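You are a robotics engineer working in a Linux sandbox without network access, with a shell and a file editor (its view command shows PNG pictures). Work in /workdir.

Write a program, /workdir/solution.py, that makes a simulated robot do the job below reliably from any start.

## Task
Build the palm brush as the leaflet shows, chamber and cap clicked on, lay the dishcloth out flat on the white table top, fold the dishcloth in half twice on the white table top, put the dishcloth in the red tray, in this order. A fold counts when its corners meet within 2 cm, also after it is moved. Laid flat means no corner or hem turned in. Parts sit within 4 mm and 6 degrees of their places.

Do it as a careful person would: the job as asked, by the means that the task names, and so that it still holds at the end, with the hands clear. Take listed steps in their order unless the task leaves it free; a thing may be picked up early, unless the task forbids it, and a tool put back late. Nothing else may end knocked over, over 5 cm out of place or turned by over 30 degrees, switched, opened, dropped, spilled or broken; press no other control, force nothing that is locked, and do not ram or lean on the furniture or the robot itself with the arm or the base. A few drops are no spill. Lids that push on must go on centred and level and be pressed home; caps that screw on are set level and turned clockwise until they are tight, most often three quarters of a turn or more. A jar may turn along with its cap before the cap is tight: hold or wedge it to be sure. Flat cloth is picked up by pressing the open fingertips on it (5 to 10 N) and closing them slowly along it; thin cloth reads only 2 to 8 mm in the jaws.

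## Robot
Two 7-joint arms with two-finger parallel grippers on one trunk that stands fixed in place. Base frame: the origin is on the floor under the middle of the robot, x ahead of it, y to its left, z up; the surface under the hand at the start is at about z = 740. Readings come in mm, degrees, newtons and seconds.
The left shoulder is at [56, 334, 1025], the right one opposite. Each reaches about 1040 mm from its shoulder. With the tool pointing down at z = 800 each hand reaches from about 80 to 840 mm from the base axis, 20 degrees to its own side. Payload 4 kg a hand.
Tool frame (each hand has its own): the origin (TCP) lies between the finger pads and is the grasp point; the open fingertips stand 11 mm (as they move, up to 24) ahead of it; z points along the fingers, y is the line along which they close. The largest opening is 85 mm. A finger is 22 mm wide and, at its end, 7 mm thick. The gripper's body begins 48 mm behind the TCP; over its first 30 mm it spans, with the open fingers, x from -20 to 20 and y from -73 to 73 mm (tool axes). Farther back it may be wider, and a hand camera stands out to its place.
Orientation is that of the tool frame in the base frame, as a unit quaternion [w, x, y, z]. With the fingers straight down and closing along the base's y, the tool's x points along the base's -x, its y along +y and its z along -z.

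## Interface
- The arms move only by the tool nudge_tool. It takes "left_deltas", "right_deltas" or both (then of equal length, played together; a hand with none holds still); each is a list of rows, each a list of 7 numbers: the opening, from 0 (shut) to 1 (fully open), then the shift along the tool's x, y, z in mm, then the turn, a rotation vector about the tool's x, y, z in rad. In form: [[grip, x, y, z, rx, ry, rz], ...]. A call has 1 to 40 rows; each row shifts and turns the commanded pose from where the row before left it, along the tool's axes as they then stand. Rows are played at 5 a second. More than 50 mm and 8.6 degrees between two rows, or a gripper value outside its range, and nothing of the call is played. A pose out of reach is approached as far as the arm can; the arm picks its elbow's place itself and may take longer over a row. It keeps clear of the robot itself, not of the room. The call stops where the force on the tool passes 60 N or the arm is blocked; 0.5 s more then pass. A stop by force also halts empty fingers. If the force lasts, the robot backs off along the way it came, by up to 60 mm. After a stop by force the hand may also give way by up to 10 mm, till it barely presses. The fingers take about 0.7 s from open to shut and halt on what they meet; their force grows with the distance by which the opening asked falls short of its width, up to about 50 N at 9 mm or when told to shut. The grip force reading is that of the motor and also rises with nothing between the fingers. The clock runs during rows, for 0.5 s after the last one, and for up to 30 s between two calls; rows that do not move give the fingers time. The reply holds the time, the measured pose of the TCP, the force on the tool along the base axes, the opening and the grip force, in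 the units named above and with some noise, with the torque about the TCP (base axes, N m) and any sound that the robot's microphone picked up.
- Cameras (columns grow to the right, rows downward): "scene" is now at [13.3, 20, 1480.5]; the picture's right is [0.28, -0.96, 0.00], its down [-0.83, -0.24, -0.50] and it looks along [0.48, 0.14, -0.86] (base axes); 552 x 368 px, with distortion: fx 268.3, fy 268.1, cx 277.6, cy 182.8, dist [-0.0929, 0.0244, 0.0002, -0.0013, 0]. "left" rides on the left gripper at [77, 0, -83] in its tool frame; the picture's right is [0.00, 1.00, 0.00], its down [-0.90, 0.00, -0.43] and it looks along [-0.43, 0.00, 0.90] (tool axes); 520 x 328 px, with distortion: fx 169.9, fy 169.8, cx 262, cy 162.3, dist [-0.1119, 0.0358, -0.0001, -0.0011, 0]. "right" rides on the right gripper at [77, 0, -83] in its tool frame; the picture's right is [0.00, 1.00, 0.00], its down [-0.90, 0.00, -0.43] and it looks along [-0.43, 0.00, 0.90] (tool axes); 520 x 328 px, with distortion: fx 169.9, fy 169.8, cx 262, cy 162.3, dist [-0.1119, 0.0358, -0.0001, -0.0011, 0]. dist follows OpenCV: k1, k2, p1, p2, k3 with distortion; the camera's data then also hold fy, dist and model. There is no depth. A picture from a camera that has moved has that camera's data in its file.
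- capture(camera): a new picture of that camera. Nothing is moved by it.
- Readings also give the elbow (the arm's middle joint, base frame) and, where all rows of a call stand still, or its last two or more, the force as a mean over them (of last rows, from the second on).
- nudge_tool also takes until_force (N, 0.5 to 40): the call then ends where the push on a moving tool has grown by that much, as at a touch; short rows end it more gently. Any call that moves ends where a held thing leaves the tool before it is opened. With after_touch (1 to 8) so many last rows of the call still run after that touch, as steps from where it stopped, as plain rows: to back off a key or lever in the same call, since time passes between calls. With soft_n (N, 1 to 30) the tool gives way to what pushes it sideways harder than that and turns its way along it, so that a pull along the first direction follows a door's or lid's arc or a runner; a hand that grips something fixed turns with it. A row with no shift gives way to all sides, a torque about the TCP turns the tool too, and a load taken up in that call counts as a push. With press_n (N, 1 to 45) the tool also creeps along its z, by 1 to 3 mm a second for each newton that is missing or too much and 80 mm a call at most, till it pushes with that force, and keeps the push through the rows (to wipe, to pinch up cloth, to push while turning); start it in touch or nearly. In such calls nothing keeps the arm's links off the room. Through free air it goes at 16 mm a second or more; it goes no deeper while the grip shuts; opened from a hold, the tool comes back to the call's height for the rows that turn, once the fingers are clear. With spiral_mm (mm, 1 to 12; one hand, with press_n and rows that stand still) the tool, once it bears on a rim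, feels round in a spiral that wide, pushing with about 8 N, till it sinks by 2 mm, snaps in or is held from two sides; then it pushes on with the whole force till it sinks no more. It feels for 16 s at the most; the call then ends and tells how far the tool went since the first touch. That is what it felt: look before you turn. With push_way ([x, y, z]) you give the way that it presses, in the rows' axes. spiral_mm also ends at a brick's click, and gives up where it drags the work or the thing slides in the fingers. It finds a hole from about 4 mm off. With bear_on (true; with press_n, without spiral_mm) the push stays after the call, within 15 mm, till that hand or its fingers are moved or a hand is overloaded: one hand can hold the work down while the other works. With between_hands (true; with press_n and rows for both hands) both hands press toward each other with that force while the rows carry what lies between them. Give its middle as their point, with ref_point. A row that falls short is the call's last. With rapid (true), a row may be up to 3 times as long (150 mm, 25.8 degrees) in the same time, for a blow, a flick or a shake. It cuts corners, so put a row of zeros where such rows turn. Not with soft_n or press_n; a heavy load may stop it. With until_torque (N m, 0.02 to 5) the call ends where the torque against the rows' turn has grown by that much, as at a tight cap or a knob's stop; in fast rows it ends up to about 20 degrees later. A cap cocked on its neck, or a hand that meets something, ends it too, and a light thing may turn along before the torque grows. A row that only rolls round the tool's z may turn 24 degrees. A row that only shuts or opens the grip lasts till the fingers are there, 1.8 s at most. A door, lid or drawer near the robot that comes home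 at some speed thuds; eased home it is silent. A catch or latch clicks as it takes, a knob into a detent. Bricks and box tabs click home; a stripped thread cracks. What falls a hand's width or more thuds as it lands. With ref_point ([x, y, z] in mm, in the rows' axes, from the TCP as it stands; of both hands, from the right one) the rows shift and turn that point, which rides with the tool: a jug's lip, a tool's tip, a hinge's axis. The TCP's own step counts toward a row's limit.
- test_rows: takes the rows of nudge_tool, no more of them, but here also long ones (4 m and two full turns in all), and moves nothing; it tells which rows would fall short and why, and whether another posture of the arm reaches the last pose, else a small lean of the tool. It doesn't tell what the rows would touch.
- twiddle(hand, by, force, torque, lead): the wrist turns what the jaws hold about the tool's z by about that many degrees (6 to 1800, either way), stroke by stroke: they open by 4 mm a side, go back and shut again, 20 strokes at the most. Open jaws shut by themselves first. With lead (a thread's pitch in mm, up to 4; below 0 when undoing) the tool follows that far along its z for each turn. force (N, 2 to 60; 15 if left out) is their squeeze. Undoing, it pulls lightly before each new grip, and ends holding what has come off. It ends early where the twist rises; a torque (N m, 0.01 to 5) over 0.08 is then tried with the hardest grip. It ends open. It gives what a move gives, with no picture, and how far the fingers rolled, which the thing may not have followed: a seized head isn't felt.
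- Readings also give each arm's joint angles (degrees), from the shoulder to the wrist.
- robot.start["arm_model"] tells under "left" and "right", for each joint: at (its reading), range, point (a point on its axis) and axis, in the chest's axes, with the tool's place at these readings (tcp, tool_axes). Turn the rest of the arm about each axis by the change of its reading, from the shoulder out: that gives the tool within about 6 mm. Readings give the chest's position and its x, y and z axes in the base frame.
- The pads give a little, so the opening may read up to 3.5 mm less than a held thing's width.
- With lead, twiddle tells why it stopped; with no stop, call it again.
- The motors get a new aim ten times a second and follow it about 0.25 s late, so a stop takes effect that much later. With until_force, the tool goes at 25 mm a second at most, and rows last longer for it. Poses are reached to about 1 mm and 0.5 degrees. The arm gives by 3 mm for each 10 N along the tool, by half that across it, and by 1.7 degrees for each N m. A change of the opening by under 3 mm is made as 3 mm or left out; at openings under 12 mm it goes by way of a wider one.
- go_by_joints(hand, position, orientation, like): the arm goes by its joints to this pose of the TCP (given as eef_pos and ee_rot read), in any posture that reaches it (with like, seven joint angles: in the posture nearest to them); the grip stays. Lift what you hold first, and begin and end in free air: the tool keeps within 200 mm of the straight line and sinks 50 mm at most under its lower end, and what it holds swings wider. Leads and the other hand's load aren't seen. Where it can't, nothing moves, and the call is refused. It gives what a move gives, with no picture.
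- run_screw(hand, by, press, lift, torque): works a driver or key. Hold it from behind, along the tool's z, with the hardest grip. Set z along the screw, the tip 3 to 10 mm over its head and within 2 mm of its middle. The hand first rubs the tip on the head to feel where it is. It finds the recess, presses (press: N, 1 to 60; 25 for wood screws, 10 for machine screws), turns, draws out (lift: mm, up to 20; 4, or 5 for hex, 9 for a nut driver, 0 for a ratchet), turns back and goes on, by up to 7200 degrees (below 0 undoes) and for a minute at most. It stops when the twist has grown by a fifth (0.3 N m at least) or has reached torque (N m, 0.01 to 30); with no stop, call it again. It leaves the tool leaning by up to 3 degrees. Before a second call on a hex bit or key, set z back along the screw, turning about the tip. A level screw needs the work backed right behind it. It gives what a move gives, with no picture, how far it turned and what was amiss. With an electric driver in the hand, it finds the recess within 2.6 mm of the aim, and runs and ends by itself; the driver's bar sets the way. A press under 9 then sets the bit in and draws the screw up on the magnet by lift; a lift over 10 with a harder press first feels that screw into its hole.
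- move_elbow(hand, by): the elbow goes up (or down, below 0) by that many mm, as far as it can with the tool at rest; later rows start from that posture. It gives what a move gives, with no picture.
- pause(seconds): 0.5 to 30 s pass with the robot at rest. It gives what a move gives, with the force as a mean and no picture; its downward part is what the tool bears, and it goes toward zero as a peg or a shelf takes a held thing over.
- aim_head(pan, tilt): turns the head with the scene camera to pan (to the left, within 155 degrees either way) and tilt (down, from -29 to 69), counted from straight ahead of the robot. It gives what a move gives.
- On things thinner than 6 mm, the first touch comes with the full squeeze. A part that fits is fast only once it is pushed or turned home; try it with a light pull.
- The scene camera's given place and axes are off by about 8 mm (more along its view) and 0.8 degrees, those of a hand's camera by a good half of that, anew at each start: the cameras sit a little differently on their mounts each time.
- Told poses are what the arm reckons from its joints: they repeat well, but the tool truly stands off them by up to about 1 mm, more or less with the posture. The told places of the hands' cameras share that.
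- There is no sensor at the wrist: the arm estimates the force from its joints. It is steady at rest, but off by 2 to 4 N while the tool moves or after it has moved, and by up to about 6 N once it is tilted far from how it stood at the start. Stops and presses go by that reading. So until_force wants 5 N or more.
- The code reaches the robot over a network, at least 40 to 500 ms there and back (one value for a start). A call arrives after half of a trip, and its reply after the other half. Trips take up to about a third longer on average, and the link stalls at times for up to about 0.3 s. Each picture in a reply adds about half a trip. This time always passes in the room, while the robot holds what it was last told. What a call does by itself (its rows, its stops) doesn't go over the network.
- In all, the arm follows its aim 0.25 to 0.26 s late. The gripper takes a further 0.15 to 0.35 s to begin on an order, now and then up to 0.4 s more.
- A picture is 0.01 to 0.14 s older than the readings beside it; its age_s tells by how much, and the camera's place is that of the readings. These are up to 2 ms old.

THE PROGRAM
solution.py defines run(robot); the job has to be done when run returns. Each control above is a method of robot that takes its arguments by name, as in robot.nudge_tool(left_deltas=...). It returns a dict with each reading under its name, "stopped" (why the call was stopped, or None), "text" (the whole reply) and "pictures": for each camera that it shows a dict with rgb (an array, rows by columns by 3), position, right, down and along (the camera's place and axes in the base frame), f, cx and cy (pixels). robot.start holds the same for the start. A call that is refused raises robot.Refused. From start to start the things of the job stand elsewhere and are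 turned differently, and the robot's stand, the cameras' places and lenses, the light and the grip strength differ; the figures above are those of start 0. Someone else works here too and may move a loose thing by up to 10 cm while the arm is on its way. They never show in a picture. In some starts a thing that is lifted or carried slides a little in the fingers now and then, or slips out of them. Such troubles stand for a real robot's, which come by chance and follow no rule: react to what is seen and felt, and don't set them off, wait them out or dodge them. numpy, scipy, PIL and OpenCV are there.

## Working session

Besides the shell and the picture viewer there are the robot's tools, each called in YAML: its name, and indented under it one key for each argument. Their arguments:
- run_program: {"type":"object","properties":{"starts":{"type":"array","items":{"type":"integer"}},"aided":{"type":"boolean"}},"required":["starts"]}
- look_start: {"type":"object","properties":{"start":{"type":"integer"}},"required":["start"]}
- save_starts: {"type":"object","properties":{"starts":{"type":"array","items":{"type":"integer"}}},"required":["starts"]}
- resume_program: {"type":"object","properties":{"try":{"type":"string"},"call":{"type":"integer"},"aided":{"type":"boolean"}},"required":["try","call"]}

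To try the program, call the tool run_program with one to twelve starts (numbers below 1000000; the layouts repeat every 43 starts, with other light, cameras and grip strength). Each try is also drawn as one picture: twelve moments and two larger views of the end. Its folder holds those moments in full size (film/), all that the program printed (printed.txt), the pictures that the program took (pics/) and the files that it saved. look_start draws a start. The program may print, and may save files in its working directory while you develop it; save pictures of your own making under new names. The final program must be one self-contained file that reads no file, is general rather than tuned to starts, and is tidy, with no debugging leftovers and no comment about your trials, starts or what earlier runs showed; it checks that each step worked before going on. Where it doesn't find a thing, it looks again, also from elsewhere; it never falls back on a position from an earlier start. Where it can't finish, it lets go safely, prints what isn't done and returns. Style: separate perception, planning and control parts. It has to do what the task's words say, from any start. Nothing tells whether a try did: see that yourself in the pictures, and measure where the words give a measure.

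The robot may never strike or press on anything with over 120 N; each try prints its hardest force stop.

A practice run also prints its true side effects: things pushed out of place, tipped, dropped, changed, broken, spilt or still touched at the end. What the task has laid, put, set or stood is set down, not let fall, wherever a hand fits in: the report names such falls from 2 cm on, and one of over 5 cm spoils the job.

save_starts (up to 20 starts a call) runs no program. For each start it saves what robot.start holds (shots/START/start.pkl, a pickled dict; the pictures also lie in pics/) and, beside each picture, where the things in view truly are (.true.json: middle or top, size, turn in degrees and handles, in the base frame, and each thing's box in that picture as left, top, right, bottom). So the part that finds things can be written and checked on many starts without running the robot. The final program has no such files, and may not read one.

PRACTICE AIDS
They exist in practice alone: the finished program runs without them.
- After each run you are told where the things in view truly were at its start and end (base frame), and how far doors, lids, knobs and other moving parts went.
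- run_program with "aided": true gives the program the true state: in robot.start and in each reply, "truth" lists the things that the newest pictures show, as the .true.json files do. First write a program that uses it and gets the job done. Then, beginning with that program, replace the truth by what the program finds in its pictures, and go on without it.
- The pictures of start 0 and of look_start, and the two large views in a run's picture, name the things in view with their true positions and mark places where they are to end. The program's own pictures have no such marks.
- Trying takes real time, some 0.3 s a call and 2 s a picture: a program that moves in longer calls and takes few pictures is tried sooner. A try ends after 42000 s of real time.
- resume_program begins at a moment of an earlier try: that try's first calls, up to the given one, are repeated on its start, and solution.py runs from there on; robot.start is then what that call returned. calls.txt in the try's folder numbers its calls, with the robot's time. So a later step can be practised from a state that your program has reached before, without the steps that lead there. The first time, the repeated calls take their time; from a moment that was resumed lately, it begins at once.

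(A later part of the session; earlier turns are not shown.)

run_program:
  starts: [1043,1044,1045,1046,1047,1048,1049,1050,1051,1052,1053,1054]

```text
start 1043: the program ran to its end; ended at 575 s after 309 calls; force stops 0; side effects: none; picture: runs/170_start1043/film.png
truly, at the start (base frame, mm): drip dish middle [494.0, -93.0, 756.0], turned 60.0 degrees; drain grid middle [531.0, 149.0, 748.0], turned 82.0 degrees; bristle head middle [622.0, 153.0, 758.0], turned -47.0 degrees; soap chamber middle [654.0, 9.0, 759.0], turned -167.0 degrees; push cap middle [541.0, 238.0, 750.0], turned -91.0 degrees; dishcloth middle [541.0, -285.0, 760.0], its own corners [[486.0, -238.0, 741.0], [504.0, -342.0, 741.0], [641.0, -360.0, 741.0], [616.0, -161.0, 741.0]], 35% lying open; white table top top [610.0, 150.0, 740.0], turned 90.0 degrees; set tray top [367.0, 141.0, 744.0], turned -88.0 degrees; sandal soap middle [455.0, 315.0, 749.0], turned -81.0 degrees; red tray middle [367.0, 141.0, 754.0], turned -88.0 degrees; rose soap middle [370.0, 315.0, 749.0], turned -95.0 degrees; sampler box right back ear middle [511.0, 414.0, 741.0], turned to 0.0 degrees (shut 90.0, open 0.0); sampler box right side middle [422.0, 414.0, 741.0], turned to -0.0 degrees (shut 90.0, open 0.0); sampler box right lid wing middle [598.0, 425.0, 741.0], turned to 0.0 degrees (shut 90.0, open 0.0); sampler box right front ear middle [332.0, 414.0, 741.0], turned to -0.0 degrees (shut 90.0, open 0.0); sampler box back wall middle [511.0, 520.0, 741.0], turned to -0.0 degrees (shut 90.0, open 0.0)
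truly, at the end (base frame, mm): drip dish middle [492.0, -94.0, 756.0], turned 60.0 degrees; bristle head middle [491.0, -94.0, 782.0], turned -73.0 degrees; soap chamber middle [491.0, -94.0, 812.0], turned 162.0 degrees; push cap middle [491.0, -94.0, 835.0], turned -123.0 degrees; dishcloth middle [369.0, 147.0, 748.0], its own corners [[434.0, 218.0, 750.0], [438.0, 222.0, 745.0], [437.0, 222.0, 747.0], [433.0, 219.0, 748.0]], 26% lying open; white table top top [610.0, 150.0, 740.0], turned 90.0 degrees; set tray top [367.0, 141.0, 744.0], turned -88.0 degrees; sampler box left side middle [422.0, 626.0, 741.0], turned to -0.0 degrees (shut 90.0, open 0.0); sampler box left front ear middle [332.0, 626.0, 741.0], turned to -0.0 degrees (shut 90.0, open 0.0); sampler box middle [422.0, 520.0, 741.0], turned -90.0 degrees; sampler box front wall middle [333.0, 520.0, 741.0], turned to -0.0 degrees (shut 90.0, open 0.0); neem soap middle [415.0, 725.0, 749.0], turned -88.0 degrees; sampler box wall top middle [305.0, 520.0, 741.0], turned to -0.0 degrees (shut 90.0, open 0.0); lemon soap middle [330.0, 725.0, 749.0], turned -102.0 degrees; sampler box left back ear middle [511.0, 626.0, 741.0], turned to 0.0 degrees (shut 90.0, open 0.0); sampler box inner wall middle [277.0, 520.0, 741.0], turned to -0.0 degrees (shut 90.0, open 0.0)
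truly, parts that move: sampler box right back ear turns from 90 (shut) to 0 (open) degrees: 0 at the start, 0 to 0 on the way, 0 at the end; sampler box right side turns from 90 (shut) to 0 (open) degrees: -0 at the start, -0 to -0 on the way, -0 at the end; sampler box right lid wing turns from 90 (shut) to 0 (open) degrees: 0 at the start, 0 to 0 on the way, 0 at the end; sampler box right front ear turns from 90 (shut) to 0 (open) degrees: -0 at the start, -0 to -0 on the way, -0 at the end; sampler box back wall turns from 90 (shut) to 0 (open) degrees: -0 at the start, -0 to -0 on the way, -0 at the end; sampler box left side turns from 90 (shut) to 0 (open) degrees: -0 at the start, -0 to -0 on the way, -0 at the end; sampler box left front ear turns from 90 (shut) to 0 (open) degrees: -0 at the start, -0 to -0 on the way, -0 at the end; sampler box front wall turns from 90 (shut) to 0 (open) degrees: -0 at the start, -0 to -0 on the way, -0 at the end
The drain grid is in place.
The bristle head is in place.
The soap chamber is in place.
The push cap is in place.
check the brush: the brush stood 2.1 mm off the middle
The job is done.

start 1044: the program ran to its end; ended at 556 s after 293 calls; force stops 0; side effects: none; picture: runs/170_start1044/film.png
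truly, at the start (base frame, mm): drip dish middle [598.0, 162.0, 756.0], turned 177.0 degrees; drain grid middle [693.0, 291.0, 748.0], turned -3.0 degrees; bristle head middle [672.0, 23.0, 758.0], turned 85.0 degrees; soap chamber middle [462.0, 242.0, 759.0], turned -82.0 degrees; push cap middle [530.0, 49.0, 750.0], turned 153.0 degrees; dishcloth middle [574.0, -253.0, 760.0], its own corners [[547.0, -237.0, 741.0], [535.0, -316.0, 741.0], [671.0, -327.0, 741.0], [645.0, -142.0, 744.0]], 27% lying open; white table top top [610.0, 150.0, 740.0], turned 90.0 degrees; set tray top [339.0, 79.0, 744.0], turned -83.0 degrees; sandal soap middle [455.0, 315.0, 749.0], turned -81.0 degrees; sampler box right back ear middle [511.0, 414.0, 741.0], turned to 0.0 degrees (shut 90.0, open 0.0); sampler box right lid wing middle [598.0, 425.0, 741.0], turned to 0.0 degrees (shut 90.0, open 0.0); sampler box right side middle [422.0, 414.0, 741.0], turned to -0.0 degrees (shut 90.0, open 0.0); rose soap middle [370.0, 315.0, 749.0], turned -95.0 degrees; sampler box back wall middle [511.0, 520.0, 741.0], turned to -0.0 degrees (shut 90.0, open 0.0); sampler box lid middle [595.0, 520.0, 741.0], turned to -0.0 degrees (shut 90.0, open 0.0); sampler box right front ear middle [332.0, 414.0, 741.0], turned to -0.0 degrees (shut 90.0, open 0.0)
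truly, at the end (base frame, mm): drip dish middle [598.0, 162.0, 756.0], turned 177.0 degrees; bristle head middle [600.0, 161.0, 782.0], turned -175.0 degrees; soap chamber middle [600.0, 161.0, 812.0], turned -72.0 degrees; push cap middle [600.0, 161.0, 835.0], turned 167.0 degrees; dishcloth middle [345.0, 71.0, 748.0], its own corners [[402.0, 152.0, 749.0], [409.0, 149.0, 745.0], [408.0, 148.0, 747.0], [406.0, 151.0, 748.0]], 26% lying open; white table top top [610.0, 150.0, 740.0], turned 90.0 degrees; set tray top [339.0, 79.0, 744.0], turned -83.0 degrees; sampler box left side middle [422.0, 626.0, 741.0], turned to -0.0 degrees (shut 90.0, open 0.0); sampler box left front ear middle [332.0, 626.0, 741.0], turned to -0.0 degrees (shut 90.0, open 0.0); sampler box middle [422.0, 520.0, 741.0], turned -90.0 degrees; sampler box front wall middle [333.0, 520.0, 741.0], turned to -0.0 degrees (shut 90.0, open 0.0); neem soap middle [415.0, 725.0, 749.0], turned -88.0 degrees; sampler box wall top middle [305.0, 520.0, 741.0], turned to -0.0 degrees (shut 90.0, open 0.0); lemon soap middle [330.0, 725.0, 749.0], turned -102.0 degrees; sampler box left back ear middle [511.0, 626.0, 741.0], turned to 0.0 degrees (shut 90.0, open 0.0); sampler box inner wall middle [277.0, 520.0, 741.0], turned to -0.0 degrees (shut 90.0, open 0.0)
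truly, parts that move: sampler box right back ear turns from 90 (shut) to 0 (open) degrees: 0 at the start, 0 to 0 on the way, 0 at the end; sampler box right lid wing turns from 90 (shut) to 0 (open) degrees: 0 at the start, 0 to 0 on the way, 0 at the end; sampler box right side turns from 90 (shut) to 0 (open) degrees: -0 at the start, -0 to -0 on the way, -0 at the end; sampler box back wall turns from 90 (shut) to 0 (open) degrees: -0 at the start, -0 to -0 on the way, -0 at the end; sampler box lid turns from 90 (shut) to 0 (open) degrees: -0 at the start, -0 to -0 on the way, -0 at the end; sampler box right front ear turns from 90 (shut) to 0 (open) degrees: -0 at the start, -0 to -0 on the way, -0 at the end; sampler box left side turns from 90 (shut) to 0 (open) degrees: -0 at the start, -0 to -0 on the way, -0 at the end; sampler box left front ear turns from 90 (shut) to 0 (open) degrees: -0 at the start, -0 to -0 on the way, -0 at the end
The drain grid is in place.
The bristle head is in place.
The soap chamber is in place.
The push cap is in place.
The job is done.

start 1045: the program ran to its end; ended at 623 s after 331 calls; force stops 0; side effects: none; picture: runs/170_start1045/film.png
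truly, at the start (base frame, mm): drip dish middle [736.0, -165.0, 756.0], turned 85.0 degrees; drain grid middle [721.0, 28.0, 748.0], turned -14.0 degrees; bristle head middle [638.0, 33.0, 758.0], turned 93.0 degrees; soap chamber middle [749.0, 211.0, 759.0], turned -101.0 degrees; push cap middle [698.0, -70.0, 750.0], turned -26.0 degrees; dishcloth middle [665.0, -376.0, 759.0], its own corners [[644.0, -335.0, 741.0], [617.0, -421.0, 741.0], [729.0, -464.0, 741.0], [750.0, -276.0, 741.0]], 28% lying open; white table top top [710.0, 50.0, 740.0], turned 90.0 degrees; set tray top [439.0, 23.0, 744.0], turned -93.0 degrees; lemon soap middle [430.0, 625.0, 749.0], turned -102.0 degrees; neem soap middle [515.0, 625.0, 749.0], turned -88.0 degrees; sampler box left front ear middle [432.0, 526.0, 741.0], turned to -0.0 degrees (shut 90.0, open 0.0); sampler box left side middle [522.0, 526.0, 741.0], turned to -0.0 degrees (shut 90.0, open 0.0); pumice middle [600.0, 625.0, 749.0], turned -74.0 degrees; sampler box left back ear middle [611.0, 526.0, 741.0], turned to 0.0 degrees (shut 90.0, open 0.0); sampler box front wall middle [433.0, 420.0, 741.0], turned to -0.0 degrees (shut 90.0, open 0.0); sampler box wall top middle [405.0, 420.0, 741.0], turned to -0.0 degrees (shut 90.0, open 0.0)
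truly, at the end (base frame, mm): drip dish middle [736.0, -164.0, 756.0], turned 86.0 degrees; bristle head middle [735.0, -165.0, 782.0], turned 77.0 degrees; soap chamber middle [735.0, -165.0, 812.0], turned -125.0 degrees; push cap middle [735.0, -165.0, 835.0], turned -32.0 degrees; dishcloth middle [436.0, 13.0, 748.0], its own corners [[509.0, 83.0, 749.0], [511.0, 75.0, 745.0], [514.0, 74.0, 746.0], [511.0, 81.0, 749.0]], 26% lying open; white table top top [710.0, 50.0, 740.0], turned 90.0 degrees; set tray top [439.0, 23.0, 744.0], turned -93.0 degrees; lemon soap middle [430.0, 625.0, 749.0], turned -102.0 degrees; sampler box left front ear middle [432.0, 526.0, 741.0], turned to -0.0 degrees (shut 90.0, open 0.0); neem soap middle [515.0, 625.0, 749.0], turned -88.0 degrees; sampler box left side middle [522.0, 526.0, 741.0], turned to -0.0 degrees (shut 90.0, open 0.0); sampler box wall top middle [405.0, 420.0, 741.0], turned to -0.0 degrees (shut 90.0, open 0.0); sampler box inner wall middle [377.0, 420.0, 741.0], turned to -0.0 degrees (shut 90.0, open 0.0); sampler box front wall middle [433.0, 420.0, 741.0], turned to -0.0 degrees (shut 90.0, open 0.0); pumice middle [600.0, 625.0, 749.0], turned -74.0 degrees; sampler box middle [522.0, 420.0, 741.0], turned -90.0 degrees
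truly, parts that move: sampler box left front ear turns from 90 (shut) to 0 (open) degrees: -0 at the start, -0 to -0 on the way, -0 at the end; sampler box left side turns from 90 (shut) to 0 (open) degrees: -0 at the start, -0 to -0 on the way, -0 at the end; sampler box left back ear turns from 90 (shut) to 0 (open) degrees: 0 at the start, 0 to 0 on the way, 0 at the end; sampler box front wall turns from 90 (shut) to 0 (open) degrees: -0 at the start, -0 to -0 on the way, -0 at the end; sampler box wall top turns from 90 (shut) to 0 (open) degrees: -0 at the start, -0 to -0 on the way, -0 at the end; sampler box inner wall turns from 90 (shut) to 0 (open) degrees: -0 at the start, -0 to -0 on the way, -0 at the end; sampler box right front ear turns from 90 (shut) to 0 (open) degrees: -0 at the start, -0 to -0 on the way, -0 at the end; sampler box right side turns from 90 (shut) to 0 (open) degrees: -0 at the start, -0 to -0 on the way, -0 at the end
The drain grid is in place.
The bristle head is in place.
The soap chamber is in place.
The push cap is in place.
check the brush: the brush stood 2.2 mm off the middle
check the brush: the brush stood 2.0 mm off the middle
The job is done.

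start 1046: the program ran to its end; ended at 577 s after 297 calls; force stops 0; side effects: none; picture: runs/170_start1046/film.png
truly, at the start (base frame, mm): drip dish middle [567.0, -60.0, 756.0], turned -49.0 degrees; drain grid middle [581.0, 264.0, 748.0], turned 173.0 degrees; bristle head middle [557.0, 49.0, 758.0], turned -153.0 degrees; soap chamber middle [694.0, 265.0, 759.0], turned 155.0 degrees; push cap middle [642.0, 45.0, 750.0], turned 15.0 degrees; dishcloth middle [592.0, -280.0, 758.0], its own corners [[551.0, -240.0, 743.0], [530.0, -334.0, 743.0], [692.0, -393.0, 741.0], [642.0, -161.0, 741.0]], 36% lying open; white table top top [610.0, 150.0, 740.0], turned 90.0 degrees; set tray top [368.0, 86.0, 744.0], turned -104.0 degrees; sandal soap middle [455.0, 315.0, 749.0], turned -81.0 degrees; rose soap middle [370.0, 315.0, 749.0], turned -95.0 degrees; sampler box right back ear middle [511.0, 414.0, 741.0], turned to 0.0 degrees (shut 90.0, open 0.0); sampler box right side middle [422.0, 414.0, 741.0], turned to -0.0 degrees (shut 90.0, open 0.0); red tray middle [368.0, 86.0, 754.0], turned -104.0 degrees; sampler box right lid wing middle [598.0, 425.0, 741.0], turned to 0.0 degrees (shut 90.0, open 0.0); sampler box right front ear middle [332.0, 414.0, 741.0], turned to -0.0 degrees (shut 90.0, open 0.0); sampler box back wall middle [512.0, 520.0, 741.0], turned to -0.0 degrees (shut 90.0, open 0.0)
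truly, at the end (base frame, mm): drip dish middle [568.0, -60.0, 756.0], turned -49.0 degrees; bristle head middle [568.0, -60.0, 782.0], turned -162.0 degrees; soap chamber middle [568.0, -60.0, 812.0], turned 138.0 degrees; push cap middle [568.0, -60.0, 835.0], turned 3.0 degrees; dishcloth middle [377.0, 80.0, 748.0], its own corners [[463.0, 125.0, 750.0], [468.0, 120.0, 745.0], [470.0, 121.0, 746.0], [465.0, 124.0, 748.0]], 26% lying open; white table top top [610.0, 150.0, 740.0], turned 90.0 degrees; set tray top [368.0, 86.0, 744.0], turned -104.0 degrees; sampler box left side middle [422.0, 626.0, 741.0], turned to -0.0 degrees (shut 90.0, open 0.0); sampler box left front ear middle [332.0, 626.0, 741.0], turned to -0.0 degrees (shut 90.0, open 0.0); sampler box middle [422.0, 520.0, 741.0], turned -90.0 degrees; sampler box front wall middle [333.0, 520.0, 741.0], turned to -0.0 degrees (shut 90.0, open 0.0); neem soap middle [415.0, 725.0, 749.0], turned -88.0 degrees; sampler box wall top middle [305.0, 520.0, 741.0], turned to -0.0 degrees (shut 90.0, open 0.0); lemon soap middle [330.0, 725.0, 749.0], turned -102.0 degrees; sampler box left back ear middle [511.0, 626.0, 741.0], turned to 0.0 degrees (shut 90.0, open 0.0); sampler box inner wall middle [278.0, 520.0, 741.0], turned to -0.0 degrees (shut 90.0, open 0.0)
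truly, parts that move: sampler box right back ear turns from 90 (shut) to 0 (open) degrees: 0 at the start, 0 to 0 on the way, 0 at the end; sampler box right side turns from 90 (shut) to 0 (open) degrees: -0 at the start, -0 to -0 on the way, -0 at the end; sampler box right lid wing turns from 90 (shut) to 0 (open) degrees: 0 at the start, 0 to 0 on the way, 0 at the end; sampler box right front ear turns from 90 (shut) to 0 (open) degrees: -0 at the start, -0 to -0 on the way, -0 at the end; sampler box back wall turns from 90 (shut) to 0 (open) degrees: -0 at the start, -0 to -0 on the way, -0 at the end; sampler box left side turns from 90 (shut) to 0 (open) degrees: -0 at the start, -0 to -0 on the way, -0 at the end; sampler box left front ear turns from 90 (shut) to 0 (open) degrees: -0 at the start, -0 to -0 on the way, -0 at the end; sampler box front wall turns from 90 (shut) to 0 (open) degrees: -0 at the start, -0 to -0 on the way, -0 at the end
fit the drain grid: the drain grid is not where it was seen
The drain grid is in place.
The bristle head is in place.
The soap chamber is in place.
The push cap is in place.
The job is done.

start 1047: the program ran to its end; ended at 637 s after 305 calls; force stops 0; side effects: none; picture: runs/170_start1047/film.png
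truly, at the start (base frame, mm): drip dish middle [563.0, -34.0, 756.0], turned 178.0 degrees; drain grid middle [676.0, 215.0, 748.0], turned 172.0 degrees; bristle head middle [514.0, 226.0, 758.0], turned -7.0 degrees; soap chamber middle [659.0, 38.0, 759.0], turned 99.0 degrees; push cap middle [559.0, 47.0, 750.0], turned -152.0 degrees; dishcloth middle [552.0, -240.0, 760.0], its own corners [[514.0, -217.0, 741.0], [525.0, -306.0, 741.0], [634.0, -307.0, 741.0], [617.0, -109.0, 741.0]], 32% lying open; white table top top [610.0, 150.0, 740.0], turned 90.0 degrees; set tray top [336.0, 89.0, 744.0], turned -87.0 degrees; sandal soap middle [455.0, 315.0, 749.0], turned -81.0 degrees; rose soap middle [370.0, 315.0, 749.0], turned -95.0 degrees; red tray middle [336.0, 89.0, 754.0], turned -87.0 degrees; sampler box right back ear middle [511.0, 414.0, 741.0], turned to 0.0 degrees (shut 90.0, open 0.0); sampler box right side middle [422.0, 414.0, 741.0], turned to -0.0 degrees (shut 90.0, open 0.0); sampler box right lid wing middle [598.0, 425.0, 741.0], turned to 0.0 degrees (shut 90.0, open 0.0); sampler box right front ear middle [332.0, 414.0, 741.0], turned to -0.0 degrees (shut 90.0, open 0.0); sampler box back wall middle [511.0, 520.0, 741.0], turned to -0.0 degrees (shut 90.0, open 0.0)
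truly, at the end (base frame, mm): drip dish middle [564.0, -34.0, 756.0], turned 178.0 degrees; bristle head middle [563.0, -34.0, 782.0], turned -31.0 degrees; soap chamber middle [563.0, -34.0, 812.0], turned 111.0 degrees; push cap middle [563.0, -34.0, 835.0], turned -159.0 degrees; dishcloth middle [346.0, 79.0, 748.0], its own corners [[419.0, 148.0, 748.0], [422.0, 139.0, 745.0], [423.0, 137.0, 746.0], [424.0, 143.0, 748.0]], 26% lying open; white table top top [610.0, 150.0, 740.0], turned 90.0 degrees; set tray top [336.0, 89.0, 744.0], turned -87.0 degrees; sampler box left side middle [422.0, 626.0, 741.0], turned to -0.0 degrees (shut 90.0, open 0.0); sampler box left front ear middle [332.0, 626.0, 741.0], turned to -0.0 degrees (shut 90.0, open 0.0); sampler box middle [422.0, 520.0, 741.0], turned -90.0 degrees; sampler box front wall middle [333.0, 520.0, 741.0], turned to -0.0 degrees (shut 90.0, open 0.0); neem soap middle [415.0, 725.0, 749.0], turned -88.0 degrees; sampler box wall top middle [305.0, 520.0, 741.0], turned to -0.0 degrees (shut 90.0, open 0.0); lemon soap middle [330.0, 725.0, 749.0], turned -102.0 degrees; sampler box left back ear middle [511.0, 626.0, 741.0], turned to 0.0 degrees (shut 90.0, open 0.0); sampler box inner wall middle [277.0, 520.0, 741.0], turned to -0.0 degrees (shut 90.0, open 0.0)
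truly, parts that move: sampler box right back ear turns from 90 (shut) to 0 (open) degrees: 0 at the start, 0 to 0 on the way, 0 at the end; sampler box right side turns from 90 (shut) to 0 (open) degrees: -0 at the start, -0 to -0 on the way, -0 at the end; sampler box right lid wing turns from 90 (shut) to 0 (open) degrees: 0 at the start, 0 to 0 on the way, 0 at the end; sampler box right front ear turns from 90 (shut) to 0 (open) degrees: -0 at the start, -0 to -0 on the way, -0 at the end; sampler box back wall turns from 90 (shut) to 0 (open) degrees: -0 at the start, -0 to -0 on the way, -0 at the end; sampler box left side turns from 90 (shut) to 0 (open) degrees: -0 at the start, -0 to -0 on the way, -0 at the end; sampler box left front ear turns from 90 (shut) to 0 (open) degrees: -0 at the start, -0 to -0 on the way, -0 at the end; sampler box front wall turns from 90 (shut) to 0 (open) degrees: -0 at the start, -0 to -0 on the way, -0 at the end
The drain grid is in place.
The bristle head is in place.
The soap chamber is in place.
The push cap is in place.
check the brush: the brush stood 1.9 mm off the middle
The job is done.

start 1048: the program ran to its end; ended at 590 s after 294 calls; force stops 0; side effects: none; picture: runs/170_start1048/film.png
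truly, at the start (base frame, mm): drip dish middle [572.0, 68.0, 756.0], turned -90.0 degrees; drain grid middle [645.0, 156.0, 748.0], turned 85.0 degrees; bristle head middle [679.0, 0.0, 758.0], turned 30.0 degrees; soap chamber middle [669.0, 234.0, 759.0], turned 22.0 degrees; push cap middle [504.0, -42.0, 750.0], turned -47.0 degrees; dishcloth middle [583.0, -246.0, 760.0], its own corners [[555.0, -193.0, 741.0], [529.0, -290.0, 741.0], [643.0, -319.0, 741.0], [662.0, -128.0, 741.0]], 34% lying open; white table top top [610.0, 200.0, 740.0], turned 90.0 degrees; set tray top [364.0, 125.0, 744.0], turned -86.0 degrees; sandal soap middle [455.0, 365.0, 749.0], turned -81.0 degrees; red tray middle [364.0, 125.0, 754.0], turned -86.0 degrees; rose soap middle [370.0, 365.0, 749.0], turned -95.0 degrees; sampler box right back ear middle [511.0, 464.0, 741.0], turned to 0.0 degrees (shut 90.0, open 0.0); sampler box right side middle [422.0, 464.0, 741.0], turned to -0.0 degrees (shut 90.0, open 0.0); sampler box right lid wing middle [598.0, 475.0, 741.0], turned to 0.0 degrees (shut 90.0, open 0.0); sampler box right front ear middle [332.0, 464.0, 741.0], turned to -0.0 degrees (shut 90.0, open 0.0); sampler box back wall middle [512.0, 570.0, 741.0], turned to -0.0 degrees (shut 90.0, open 0.0)
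truly, at the end (base frame, mm): drip dish middle [572.0, 68.0, 756.0], turned -90.0 degrees; bristle head middle [572.0, 68.0, 782.0], turned 121.0 degrees; soap chamber middle [572.0, 68.0, 812.0], turned 17.0 degrees; push cap middle [572.0, 68.0, 835.0], turned -33.0 degrees; dishcloth middle [372.0, 117.0, 748.0], its own corners [[437.0, 192.0, 748.0], [442.0, 188.0, 745.0], [441.0, 189.0, 746.0], [440.0, 190.0, 748.0]], 26% lying open; white table top top [610.0, 200.0, 740.0], turned 90.0 degrees; set tray top [364.0, 125.0, 744.0], turned -86.0 degrees; sampler box middle [422.0, 570.0, 741.0], turned -90.0 degrees; sampler box front wall middle [333.0, 570.0, 741.0], turned to -0.0 degrees (shut 90.0, open 0.0); sampler box left side middle [422.0, 676.0, 741.0], turned to -0.0 degrees (shut 90.0, open 0.0); sampler box wall top middle [305.0, 570.0, 741.0], turned to -0.0 degrees (shut 90.0, open 0.0); sampler box left front ear middle [332.0, 676.0, 741.0], turned to -0.0 degrees (shut 90.0, open 0.0); sampler box inner wall middle [278.0, 570.0, 741.0], turned to -0.0 degrees (shut 90.0, open 0.0); sampler box back wall middle [512.0, 570.0, 741.0], turned to -0.0 degrees (shut 90.0, open 0.0); sampler box right side middle [422.0, 464.0, 741.0], turned to -0.0 degrees (shut 90.0, open 0.0); sampler box left back ear middle [511.0, 676.0, 741.0], turned to 0.0 degrees (shut 90.0, open 0.0)
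truly, parts that move: sampler box right back ear turns from 90 (shut) to 0 (open) degrees: 0 at the start, 0 to 0 on the way, 0 at the end; sampler box right side turns from 90 (shut) to 0 (open) degrees: -0 at the start, -0 to -0 on the way, -0 at the end; sampler box right lid wing turns from 90 (shut) to 0 (open) degrees: 0 at the start, 0 to 0 on the way, 0 at the end; sampler box right front ear turns from 90 (shut) to 0 (open) degrees: -0 at the start, -0 to -0 on the way, -0 at the end; sampler box back wall turns from 90 (shut) to 0 (open) degrees: -0 at the start, -0 to -0 on the way, -0 at the end; sampler box front wall turns from 90 (shut) to 0 (open) degrees: -0 at the start, -0 to -0 on the way, -0 at the end; sampler box left side turns from 90 (shut) to 0 (open) degrees: -0 at the start, -0 to -0 on the way, -0 at the end; sampler box wall top turns from 90 (shut) to 0 (open) degrees: -0 at the start, -0 to -0 on the way, -0 at the end
The drain grid is in place.
The bristle head is in place.
The soap chamber is in place.
The push cap is in place.
check the brush: the brush stood 2.9 mm off the middle
The job is done.

start 1049: the program ran to its end; ended at 580 s after 307 calls; force stops 0; side effects: none; picture: runs/170_start1049/film.png
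truly, at the start (base frame, mm): drip dish middle [648.0, 122.0, 756.0], turned 112.0 degrees; drain grid middle [749.0, 167.0, 748.0], turned -24.0 degrees; bristle head middle [639.0, 241.0, 758.0], turned -82.0 degrees; soap chamber middle [569.0, -15.0, 759.0], turned -118.0 degrees; push cap middle [690.0, -15.0, 750.0], turned -50.0 degrees; dishcloth middle [713.0, -197.0, 758.0], its own corners [[679.0, -175.0, 741.0], [677.0, -260.0, 741.0], [814.0, -248.0, 741.0], [730.0, -69.0, 741.0]], 36% lying open; white table top top [710.0, 200.0, 740.0], turned 90.0 degrees; set tray top [431.0, 141.0, 744.0], turned -89.0 degrees; rose soap middle [470.0, 365.0, 749.0], turned -95.0 degrees; sandal soap middle [555.0, 365.0, 749.0], turned -81.0 degrees; red tray middle [431.0, 141.0, 754.0], turned -89.0 degrees; sampler box right front ear middle [432.0, 464.0, 741.0], turned to -0.0 degrees (shut 90.0, open 0.0); sampler box right side middle [522.0, 464.0, 741.0], turned to -0.0 degrees (shut 90.0, open 0.0); sampler box right back ear middle [611.0, 464.0, 741.0], turned to 0.0 degrees (shut 90.0, open 0.0); sampler box front wall middle [433.0, 570.0, 741.0], turned to -0.0 degrees (shut 90.0, open 0.0); sampler box middle [522.0, 570.0, 741.0], turned -90.0 degrees
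truly, at the end (base frame, mm): drip dish middle [649.0, 121.0, 756.0], turned 112.0 degrees; bristle head middle [648.0, 121.0, 782.0], turned -92.0 degrees; soap chamber middle [648.0, 121.0, 812.0], turned -102.0 degrees; push cap middle [648.0, 121.0, 835.0], turned -55.0 degrees; dishcloth middle [427.0, 142.0, 748.0], its own corners [[492.0, 215.0, 751.0], [499.0, 215.0, 745.0], [499.0, 212.0, 747.0], [496.0, 214.0, 748.0]], 26% lying open; white table top top [710.0, 200.0, 740.0], turned 90.0 degrees; set tray top [431.0, 141.0, 744.0], turned -89.0 degrees; sampler box inner wall middle [378.0, 570.0, 741.0], turned to -0.0 degrees (shut 90.0, open 0.0); sampler box wall top middle [405.0, 570.0, 741.0], turned to -0.0 degrees (shut 90.0, open 0.0); sampler box front wall middle [433.0, 570.0, 741.0], turned to -0.0 degrees (shut 90.0, open 0.0); sampler box left front ear middle [432.0, 676.0, 741.0], turned to -0.0 degrees (shut 90.0, open 0.0); sampler box middle [522.0, 570.0, 741.0], turned -90.0 degrees; sampler box right front ear middle [432.0, 464.0, 741.0], turned to -0.0 degrees (shut 90.0, open 0.0); sampler box left side middle [522.0, 676.0, 741.0], turned to -0.0 degrees (shut 90.0, open 0.0); lemon soap middle [430.0, 775.0, 749.0], turned -102.0 degrees; sampler box right side middle [522.0, 464.0, 741.0], turned to -0.0 degrees (shut 90.0, open 0.0)
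truly, parts that move: sampler box right front ear turns from 90 (shut) to 0 (open) degrees: -0 at the start, -0 to -0 on the way, -0 at the end; sampler box right side turns from 90 (shut) to 0 (open) degrees: -0 at the start, -0 to -0 on the way, -0 at the end; sampler box right back ear turns from 90 (shut) to 0 (open) degrees: 0 at the start, 0 to 0 on the way, 0 at the end; sampler box front wall turns from 90 (shut) to 0 (open) degrees: -0 at the start, -0 to -0 on the way, -0 at the end; sampler box inner wall turns from 90 (shut) to 0 (open) degrees: -0 at the start, -0 to -0 on the way, -0 at the end; sampler box wall top turns from 90 (shut) to 0 (open) degrees: -0 at the start, -0 to -0 on the way, -0 at the end; sampler box left front ear turns from 90 (shut) to 0 (open) degrees: -0 at the start, -0 to -0 on the way, -0 at the end; sampler box left side turns from 90 (shut) to 0 (open) degrees: -0 at the start, -0 to -0 on the way, -0 at the end
The drain grid is in place.
The bristle head is in place.
The soap chamber is in place.
The push cap is in place.
check the brush: the brush stood 2.2 mm off the middle
The job is done.

start 1050: the program ran to its end; ended at 615 s after 303 calls; force stops 0; side effects: none; picture: runs/170_start1050/film.png
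truly, at the start (base frame, mm): drip dish middle [522.0, 57.0, 756.0], turned 26.0 degrees; drain grid middle [664.0, 95.0, 748.0], turned -6.0 degrees; bristle head middle [565.0, 299.0, 758.0], turned 40.0 degrees; soap chamber middle [681.0, -78.0, 759.0], turned -55.0 degrees; push cap middle [575.0, 177.0, 750.0], turned 73.0 degrees; dishcloth middle [598.0, -283.0, 761.0], its own corners [[552.0, -252.0, 741.0], [571.0, -349.0, 741.0], [671.0, -359.0, 741.0], [627.0, -143.0, 741.0]], 36% lying open; white table top top [610.0, 150.0, 740.0], turned 90.0 degrees; set tray top [354.0, -2.0, 744.0], turned -89.0 degrees; sandal soap middle [455.0, 315.0, 749.0], turned -81.0 degrees; rose soap middle [370.0, 315.0, 749.0], turned -95.0 degrees; red tray middle [354.0, -2.0, 754.0], turned -89.0 degrees; sampler box right back ear middle [511.0, 414.0, 741.0], turned to 0.0 degrees (shut 90.0, open 0.0); sampler box right side middle [422.0, 414.0, 741.0], turned to -0.0 degrees (shut 90.0, open 0.0); sampler box right lid wing middle [598.0, 425.0, 741.0], turned to 0.0 degrees (shut 90.0, open 0.0); sampler box right front ear middle [332.0, 414.0, 741.0], turned to -0.0 degrees (shut 90.0, open 0.0); brush leaflet middle [862.0, -49.0, 873.0], turned -98.0 degrees
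truly, at the end (base frame, mm): drip dish middle [522.0, 57.0, 756.0], turned 26.0 degrees; bristle head middle [522.0, 57.0, 782.0], turned 13.0 degrees; soap chamber middle [522.0, 57.0, 812.0], turned -36.0 degrees; push cap middle [522.0, 57.0, 835.0], turned 58.0 degrees; dishcloth middle [370.0, 1.0, 748.0], its own corners [[442.0, 71.0, 751.0], [446.0, 57.0, 745.0], [448.0, 57.0, 746.0], [446.0, 68.0, 747.0]], 26% lying open; white table top top [610.0, 150.0, 740.0], turned 90.0 degrees; set tray top [354.0, -2.0, 744.0], turned -89.0 degrees; sampler box left side middle [422.0, 626.0, 741.0], turned to -0.0 degrees (shut 90.0, open 0.0); sampler box left front ear middle [332.0, 626.0, 741.0], turned to -0.0 degrees (shut 90.0, open 0.0); sampler box middle [422.0, 520.0, 741.0], turned -90.0 degrees; sampler box front wall middle [333.0, 520.0, 741.0], turned to -0.0 degrees (shut 90.0, open 0.0); neem soap middle [415.0, 725.0, 749.0], turned -88.0 degrees; sampler box wall top middle [305.0, 520.0, 741.0], turned to -0.0 degrees (shut 90.0, open 0.0); lemon soap middle [330.0, 725.0, 749.0], turned -102.0 degrees; sampler box left back ear middle [511.0, 626.0, 741.0], turned to 0.0 degrees (shut 90.0, open 0.0); sampler box inner wall middle [277.0, 520.0, 741.0], turned to -0.0 degrees (shut 90.0, open 0.0)
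truly, parts that move: sampler box right back ear turns from 90 (shut) to 0 (open) degrees: 0 at the start, 0 to 0 on the way, 0 at the end; sampler box right side turns from 90 (shut) to 0 (open) degrees: -0 at the start, -0 to -0 on the way, -0 at the end; sampler box right lid wing turns from 90 (shut) to 0 (open) degrees: 0 at the start, 0 to 0 on the way, 0 at the end; sampler box right front ear turns from 90 (shut) to 0 (open) degrees: -0 at the start, -0 to -0 on the way, -0 at the end; sampler box left side turns from 90 (shut) to 0 (open) degrees: -0 at the start, -0 to -0 on the way, -0 at the end; sampler box left front ear turns from 90 (shut) to 0 (open) degrees: -0 at the start, -0 to -0 on the way, -0 at the end; sampler box front wall turns from 90 (shut) to 0 (open) degrees: -0 at the start, -0 to -0 on the way, -0 at the end; sampler box wall top turns from 90 (shut) to 0 (open) degrees: -0 at the start, -0 to -0 on the way, -0 at the end
The drain grid is in place.
The bristle head is in place.
The soap chamber is in place.
The push cap is in place.
check the brush: the brush stood 2.2 mm off the middle
The job is done.

start 1051: the program ran to its end; ended at 550 s after 293 calls; force stops 0; side effects: none; picture: runs/170_start1051/film.png
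truly, at the start (base frame, mm): drip dish middle [604.0, -54.0, 756.0], turned 121.0 degrees; drain grid middle [650.0, 207.0, 748.0], turned -12.0 degrees; bristle head middle [572.0, 323.0, 758.0], turned -74.0 degrees; soap chamber middle [539.0, 141.0, 759.0], turned -14.0 degrees; push cap middle [634.0, 117.0, 750.0], turned -48.0 degrees; dishcloth middle [570.0, -272.0, 759.0], its own corners [[499.0, -212.0, 741.0], [533.0, -332.0, 741.0], [695.0, -354.0, 741.0], [594.0, -142.0, 741.0]], 37% lying open; white table top top [610.0, 150.0, 740.0], turned 90.0 degrees; set tray top [351.0, 129.0, 744.0], turned -88.0 degrees; red tray middle [351.0, 129.0, 754.0], turned -88.0 degrees; sandal soap middle [455.0, 315.0, 749.0], turned -81.0 degrees; rose soap middle [370.0, 315.0, 749.0], turned -95.0 degrees; sampler box right side middle [422.0, 414.0, 741.0], turned to -0.0 degrees (shut 90.0, open 0.0); sampler box right back ear middle [511.0, 414.0, 741.0], turned to 0.0 degrees (shut 90.0, open 0.0); sampler box right front ear middle [332.0, 414.0, 741.0], turned to -0.0 degrees (shut 90.0, open 0.0)
truly, at the end (base frame, mm): drip dish middle [604.0, -54.0, 756.0], turned 121.0 degrees; bristle head middle [604.0, -55.0, 782.0], turned -109.0 degrees; soap chamber middle [604.0, -55.0, 812.0], turned -27.0 degrees; push cap middle [604.0, -55.0, 835.0], turned -63.0 degrees; dishcloth middle [356.0, 116.0, 748.0], its own corners [[425.0, 189.0, 749.0], [433.0, 179.0, 745.0], [430.0, 181.0, 746.0], [429.0, 183.0, 747.0]], 26% lying open; white table top top [610.0, 150.0, 740.0], turned 90.0 degrees; set tray top [351.0, 129.0, 744.0], turned -88.0 degrees; sampler box left side middle [422.0, 626.0, 741.0], turned to -0.0 degrees (shut 90.0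, open 0.0); sampler box left front ear middle [332.0, 626.0, 741.0], turned to -0.0 degrees (shut 90.0, open 0.0); sampler box middle [422.0, 520.0, 741.0], turned -90.0 degrees; sampler box front wall middle [333.0, 520.0, 741.0], turned to -0.0 degrees (shut 90.0, open 0.0); neem soap middle [415.0, 725.0, 749.0], turned -88.0 degrees; sampler box wall top middle [305.0, 520.0, 741.0], turned to -0.0 degrees (shut 90.0, open 0.0); lemon soap middle [330.0, 725.0, 749.0], turned -102.0 degrees; sampler box left back ear middle [511.0, 626.0, 741.0], turned to 0.0 degrees (shut 90.0, open 0.0); sampler box inner wall middle [278.0, 520.0, 741.0], turned to -0.0 degrees (shut 90.0, open 0.0)
truly, parts that move: sampler box right side turns from 90 (shut) to 0 (open) degrees: -0 at the start, -0 to -0 on the way, -0 at the end; sampler box right back ear turns from 90 (shut) to 0 (open) degrees: 0 at the start, 0 to 0 on the way, 0 at the end; sampler box right front ear turns from 90 (shut) to 0 (open) degrees: -0 at the start, -0 to -0 on the way, -0 at the end; sampler box left side turns from 90 (shut) to 0 (open) degrees: -0 at the start, -0 to -0 on the way, -0 at the end; sampler box left front ear turns from 90 (shut) to 0 (open) degrees: -0 at the start, -0 to -0 on the way, -0 at the end; sampler box front wall turns from 90 (shut) to 0 (open) degrees: -0 at the start, -0 to -0 on the way, -0 at the end; sampler box wall top turns from 90 (shut) to 0 (open) degrees: -0 at the start, -0 to -0 on the way, -0 at the end; sampler box left back ear turns from 90 (shut) to 0 (open) degrees: 0 at the start, 0 to 0 on the way, 0 at the end
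The drain grid is in place.
The bristle head is in place.
The soap chamber is in place.
The push cap is in place.
The job is done.

start 1052: the program ran to its end; ended at 564 s after 290 calls; force stops 0; side effects: none; picture: runs/170_start1052/film.png
truly, at the start (base frame, mm): drip dish middle [538.0, -22.0, 756.0], turned -94.0 degrees; drain grid middle [623.0, 270.0, 748.0], turned 114.0 degrees; bristle head middle [646.0, -6.0, 758.0], turned -83.0 degrees; soap chamber middle [580.0, 150.0, 759.0], turned 20.0 degrees; push cap middle [659.0, 188.0, 750.0], turned 16.0 degrees; dishcloth middle [576.0, -287.0, 759.0], its own corners [[551.0, -259.0, 741.0], [551.0, -340.0, 743.0], [648.0, -375.0, 741.0], [653.0, -174.0, 741.0]], 31% lying open; white table top top [610.0, 150.0, 740.0], turned 90.0 degrees; set tray top [353.0, 40.0, 744.0], turned -96.0 degrees; sandal soap middle [455.0, 315.0, 749.0], turned -81.0 degrees; rose soap middle [370.0, 315.0, 749.0], turned -95.0 degrees; red tray middle [353.0, 40.0, 754.0], turned -96.0 degrees; sampler box right back ear middle [511.0, 414.0, 741.0], turned to 0.0 degrees (shut 90.0, open 0.0); brush leaflet middle [825.0, -77.0, 873.0], turned -89.0 degrees; sampler box right side middle [422.0, 414.0, 741.0], turned to -0.0 degrees (shut 90.0, open 0.0); sampler box right lid wing middle [598.0, 425.0, 741.0], turned to 0.0 degrees (shut 90.0, open 0.0); sampler box right front ear middle [332.0, 414.0, 741.0], turned to -0.0 degrees (shut 90.0, open 0.0)
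truly, at the end (base frame, mm): drip dish middle [538.0, -22.0, 756.0], turned -94.0 degrees; bristle head middle [538.0, -22.0, 782.0], turned -79.0 degrees; soap chamber middle [538.0, -22.0, 812.0], turned 3.0 degrees; push cap middle [538.0, -22.0, 835.0], turned 83.0 degrees; dishcloth middle [357.0, 36.0, 748.0], its own corners [[433.0, 104.0, 750.0], [431.0, 101.0, 745.0], [433.0, 98.0, 746.0], [434.0, 102.0, 748.0]], 26% lying open; white table top top [610.0, 150.0, 740.0], turned 90.0 degrees; set tray top [353.0, 40.0, 744.0], turned -96.0 degrees; sampler box left side middle [422.0, 626.0, 741.0], turned to -0.0 degrees (shut 90.0, open 0.0); sampler box left front ear middle [332.0, 626.0, 741.0], turned to -0.0 degrees (shut 90.0, open 0.0); sampler box middle [422.0, 520.0, 741.0], turned -90.0 degrees; sampler box front wall middle [333.0, 520.0, 741.0], turned to -0.0 degrees (shut 90.0, open 0.0); neem soap middle [415.0, 725.0, 749.0], turned -88.0 degrees; sampler box wall top middle [305.0, 520.0, 741.0], turned to -0.0 degrees (shut 90.0, open 0.0); lemon soap middle [330.0, 725.0, 749.0], turned -102.0 degrees; sampler box left back ear middle [511.0, 626.0, 741.0], turned to 0.0 degrees (shut 90.0, open 0.0); sampler box inner wall middle [277.0, 520.0, 741.0], turned to -0.0 degrees (shut 90.0, open 0.0)
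truly, parts that move: sampler box right back ear turns from 90 (shut) to 0 (open) degrees: 0 at the start, 0 to 0 on the way, 0 at the end; sampler box right side turns from 90 (shut) to 0 (open) degrees: -0 at the start, -0 to -0 on the way, -0 at the end; sampler box right lid wing turns from 90 (shut) to 0 (open) degrees: 0 at the start, 0 to 0 on the way, 0 at the end; sampler box right front ear turns from 90 (shut) to 0 (open) degrees: -0 at the start, -0 to -0 on the way, -0 at the end; sampler box left side turns from 90 (shut) to 0 (open) degrees: -0 at the start, -0 to -0 on the way, -0 at the end; sampler box left front ear turns from 90 (shut) to 0 (open) degrees: -0 at the start, -0 to -0 on the way, -0 at the end; sampler box front wall turns from 90 (shut) to 0 (open) degrees: -0 at the start, -0 to -0 on the way, -0 at the end; sampler box wall top turns from 90 (shut) to 0 (open) degrees: -0 at the start, -0 to -0 on the way, -0 at the end
The drain grid is in place.
The bristle head is in place.
The soap chamber is in place.
The push cap is in place.
The job is done.

start 1053: the program ran to its end; ended at 605 s after 323 calls; force stops 0; side effects: none; picture: runs/170_start1053/film.png
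truly, at the start (base frame, mm): drip dish middle [619.0, 250.0, 756.0], turned -67.0 degrees; drain grid middle [706.0, -21.0, 748.0], turned 1.0 degrees; bristle head middle [463.0, -87.0, 758.0], turned -126.0 degrees; soap chamber middle [675.0, 97.0, 759.0], turned 116.0 degrees; push cap middle [581.0, 93.0, 750.0], turned -89.0 degrees; dishcloth middle [581.0, -275.0, 760.0], its own corners [[552.0, -246.0, 741.0], [533.0, -329.0, 741.0], [660.0, -363.0, 741.0], [677.0, -161.0, 741.0]], 35% lying open; white table top top [610.0, 150.0, 740.0], turned 90.0 degrees; set tray top [411.0, 126.0, 744.0], turned -63.0 degrees; sandal soap middle [455.0, 315.0, 749.0], turned -81.0 degrees; red tray middle [411.0, 126.0, 754.0], turned -63.0 degrees; rose soap middle [370.0, 315.0, 749.0], turned -95.0 degrees; sampler box right back ear middle [511.0, 414.0, 741.0], turned to 0.0 degrees (shut 90.0, open 0.0); sampler box right side middle [422.0, 414.0, 741.0], turned to -0.0 degrees (shut 90.0, open 0.0); sampler box right lid wing middle [598.0, 425.0, 741.0], turned to 0.0 degrees (shut 90.0, open 0.0); sampler box right front ear middle [332.0, 414.0, 741.0], turned to -0.0 degrees (shut 90.0, open 0.0); sampler box back wall middle [511.0, 520.0, 741.0], turned to -0.0 degrees (shut 90.0, open 0.0)
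truly, at the end (base frame, mm): drip dish middle [620.0, 250.0, 756.0], turned -67.0 degrees; bristle head middle [621.0, 250.0, 782.0], turned -94.0 degrees; soap chamber middle [621.0, 250.0, 812.0], turned 127.0 degrees; push cap middle [621.0, 250.0, 835.0], turned -93.0 degrees; dishcloth middle [429.0, 133.0, 748.0], its own corners [[470.0, 219.0, 750.0], [469.0, 221.0, 745.0], [468.0, 223.0, 747.0], [470.0, 220.0, 749.0]], 26% lying open; white table top top [610.0, 150.0, 740.0], turned 90.0 degrees; set tray top [411.0, 126.0, 744.0], turned -63.0 degrees; sampler box left side middle [422.0, 626.0, 741.0], turned to -0.0 degrees (shut 90.0, open 0.0); sampler box left front ear middle [332.0, 626.0, 741.0], turned to -0.0 degrees (shut 90.0, open 0.0); sampler box middle [422.0, 520.0, 741.0], turned -90.0 degrees; sampler box front wall middle [333.0, 520.0, 741.0], turned to -0.0 degrees (shut 90.0, open 0.0); neem soap middle [415.0, 725.0, 749.0], turned -88.0 degrees; sampler box wall top middle [305.0, 520.0, 741.0], turned to -0.0 degrees (shut 90.0, open 0.0); lemon soap middle [330.0, 725.0, 749.0], turned -102.0 degrees; sampler box left back ear middle [511.0, 626.0, 741.0], turned to 0.0 degrees (shut 90.0, open 0.0); sampler box inner wall middle [277.0, 520.0, 741.0], turned to -0.0 degrees (shut 90.0, open 0.0)
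truly, parts that move: sampler box right back ear turns from 90 (shut) to 0 (open) degrees: 0 at the start, 0 to 0 on the way, 0 at the end; sampler box right side turns from 90 (shut) to 0 (open) degrees: -0 at the start, -0 to -0 on the way, -0 at the end; sampler box right lid wing turns from 90 (shut) to 0 (open) degrees: 0 at the start, 0 to 0 on the way, 0 at the end; sampler box right front ear turns from 90 (shut) to 0 (open) degrees: -0 at the start, -0 to -0 on the way, -0 at the end; sampler box back wall turns from 90 (shut) to 0 (open) degrees: -0 at the start, -0 to -0 on the way, -0 at the end; sampler box left side turns from 90 (shut) to 0 (open) degrees: -0 at the start, -0 to -0 on the way, -0 at the end; sampler box left front ear turns from 90 (shut) to 0 (open) degrees: -0 at the start, -0 to -0 on the way, -0 at the end; sampler box front wall turns from 90 (shut) to 0 (open) degrees: -0 at the start, -0 to -0 on the way, -0 at the end
The drain grid is in place.
The bristle head is in place.
fit the soap chamber: the soap chamber did not go in
The soap chamber is in place.
The push cap is in place.
check the brush: the brush stood 2.3 mm off the middle
The job is done.

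start 1054: the program ran to its end; ended at 607 s after 312 calls; force stops 0; side effects: none; picture: runs/170_start1054/film.png
truly, at the start (base frame, mm): drip dish middle [599.0, 99.0, 756.0], turned 170.0 degrees; drain grid middle [619.0, -62.0, 748.0], turned 91.0 degrees; bristle head middle [435.0, 182.0, 758.0], turned -24.0 degrees; soap chamber middle [704.0, 230.0, 759.0], turned 153.0 degrees; push cap middle [545.0, 214.0, 750.0], turned 22.0 degrees; dishcloth middle [525.0, -266.0, 761.0], its own corners [[494.0, -245.0, 741.0], [477.0, -326.0, 741.0], [626.0, -334.0, 741.0], [581.0, -150.0, 741.0]], 28% lying open; white table top top [610.0, 150.0, 740.0], turned 90.0 degrees; set tray top [408.0, -30.0, 744.0], turned -105.0 degrees; sandal soap middle [455.0, 315.0, 749.0], turned -81.0 degrees; rose soap middle [370.0, 315.0, 749.0], turned -95.0 degrees; sampler box right back ear middle [511.0, 414.0, 741.0], turned to 0.0 degrees (shut 90.0, open 0.0); sampler box right side middle [422.0, 414.0, 741.0], turned to -0.0 degrees (shut 90.0, open 0.0); sampler box right lid wing middle [598.0, 425.0, 741.0], turned to 0.0 degrees (shut 90.0, open 0.0); red tray middle [408.0, -30.0, 754.0], turned -105.0 degrees; sampler box right front ear middle [332.0, 414.0, 741.0], turned to -0.0 degrees (shut 90.0, open 0.0); sampler box back wall middle [512.0, 520.0, 741.0], turned to -0.0 degrees (shut 90.0, open 0.0)
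truly, at the end (base frame, mm): drip dish middle [599.0, 99.0, 756.0], turned 170.0 degrees; bristle head middle [600.0, 98.0, 782.0], turned -26.0 degrees; soap chamber middle [600.0, 98.0, 812.0], turned 153.0 degrees; push cap middle [600.0, 98.0, 835.0], turned 12.0 degrees; dishcloth middle [416.0, -20.0, 748.0], its own corners [[500.0, 30.0, 750.0], [503.0, 34.0, 745.0], [500.0, 33.0, 747.0], [502.0, 30.0, 748.0]], 26% lying open; white table top top [610.0, 150.0, 740.0], turned 90.0 degrees; set tray top [408.0, -30.0, 744.0], turned -105.0 degrees; sampler box left side middle [422.0, 626.0, 741.0], turned to -0.0 degrees (shut 90.0, open 0.0); sampler box left front ear middle [332.0, 626.0, 741.0], turned to -0.0 degrees (shut 90.0, open 0.0); sampler box middle [422.0, 520.0, 741.0], turned -90.0 degrees; sampler box front wall middle [333.0, 520.0, 741.0], turned to -0.0 degrees (shut 90.0, open 0.0); neem soap middle [415.0, 725.0, 749.0], turned -88.0 degrees; sampler box wall top middle [305.0, 520.0, 741.0], turned to -0.0 degrees (shut 90.0, open 0.0); lemon soap middle [330.0, 725.0, 749.0], turned -102.0 degrees; sampler box left back ear middle [511.0, 626.0, 741.0], turned to 0.0 degrees (shut 90.0, open 0.0); sampler box inner wall middle [278.0, 520.0, 741.0], turned to -0.0 degrees (shut 90.0, open 0.0)
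truly, parts that move: sampler box right back ear turns from 90 (shut) to 0 (open) degrees: 0 at the start, 0 to 0 on the way, 0 at the end; sampler box right side turns from 90 (shut) to 0 (open) degrees: -0 at the start, -0 to -0 on the way, -0 at the end; sampler box right lid wing turns from 90 (shut) to 0 (open) degrees: 0 at the start, 0 to 0 on the way, 0 at the end; sampler box right front ear turns from 90 (shut) to 0 (open) degrees: -0 at the start, -0 to -0 on the way, -0 at the end; sampler box back wall turns from 90 (shut) to 0 (open) degrees: -0 at the start, -0 to -0 on the way, -0 at the end; sampler box left side turns from 90 (shut) to 0 (open) degrees: -0 at the start, -0 to -0 on the way, -0 at the end; sampler box left front ear turns from 90 (shut) to 0 (open) degrees: -0 at the start, -0 to -0 on the way, -0 at the end; sampler box front wall turns from 90 (shut) to 0 (open) degrees: -0 at the start, -0 to -0 on the way, -0 at the end
The drain grid is in place.
The bristle head is in place.
The soap chamber is in place.
The push cap is in place.
check the brush: the brush stood 2.1 mm off the middle
The job is done.
```

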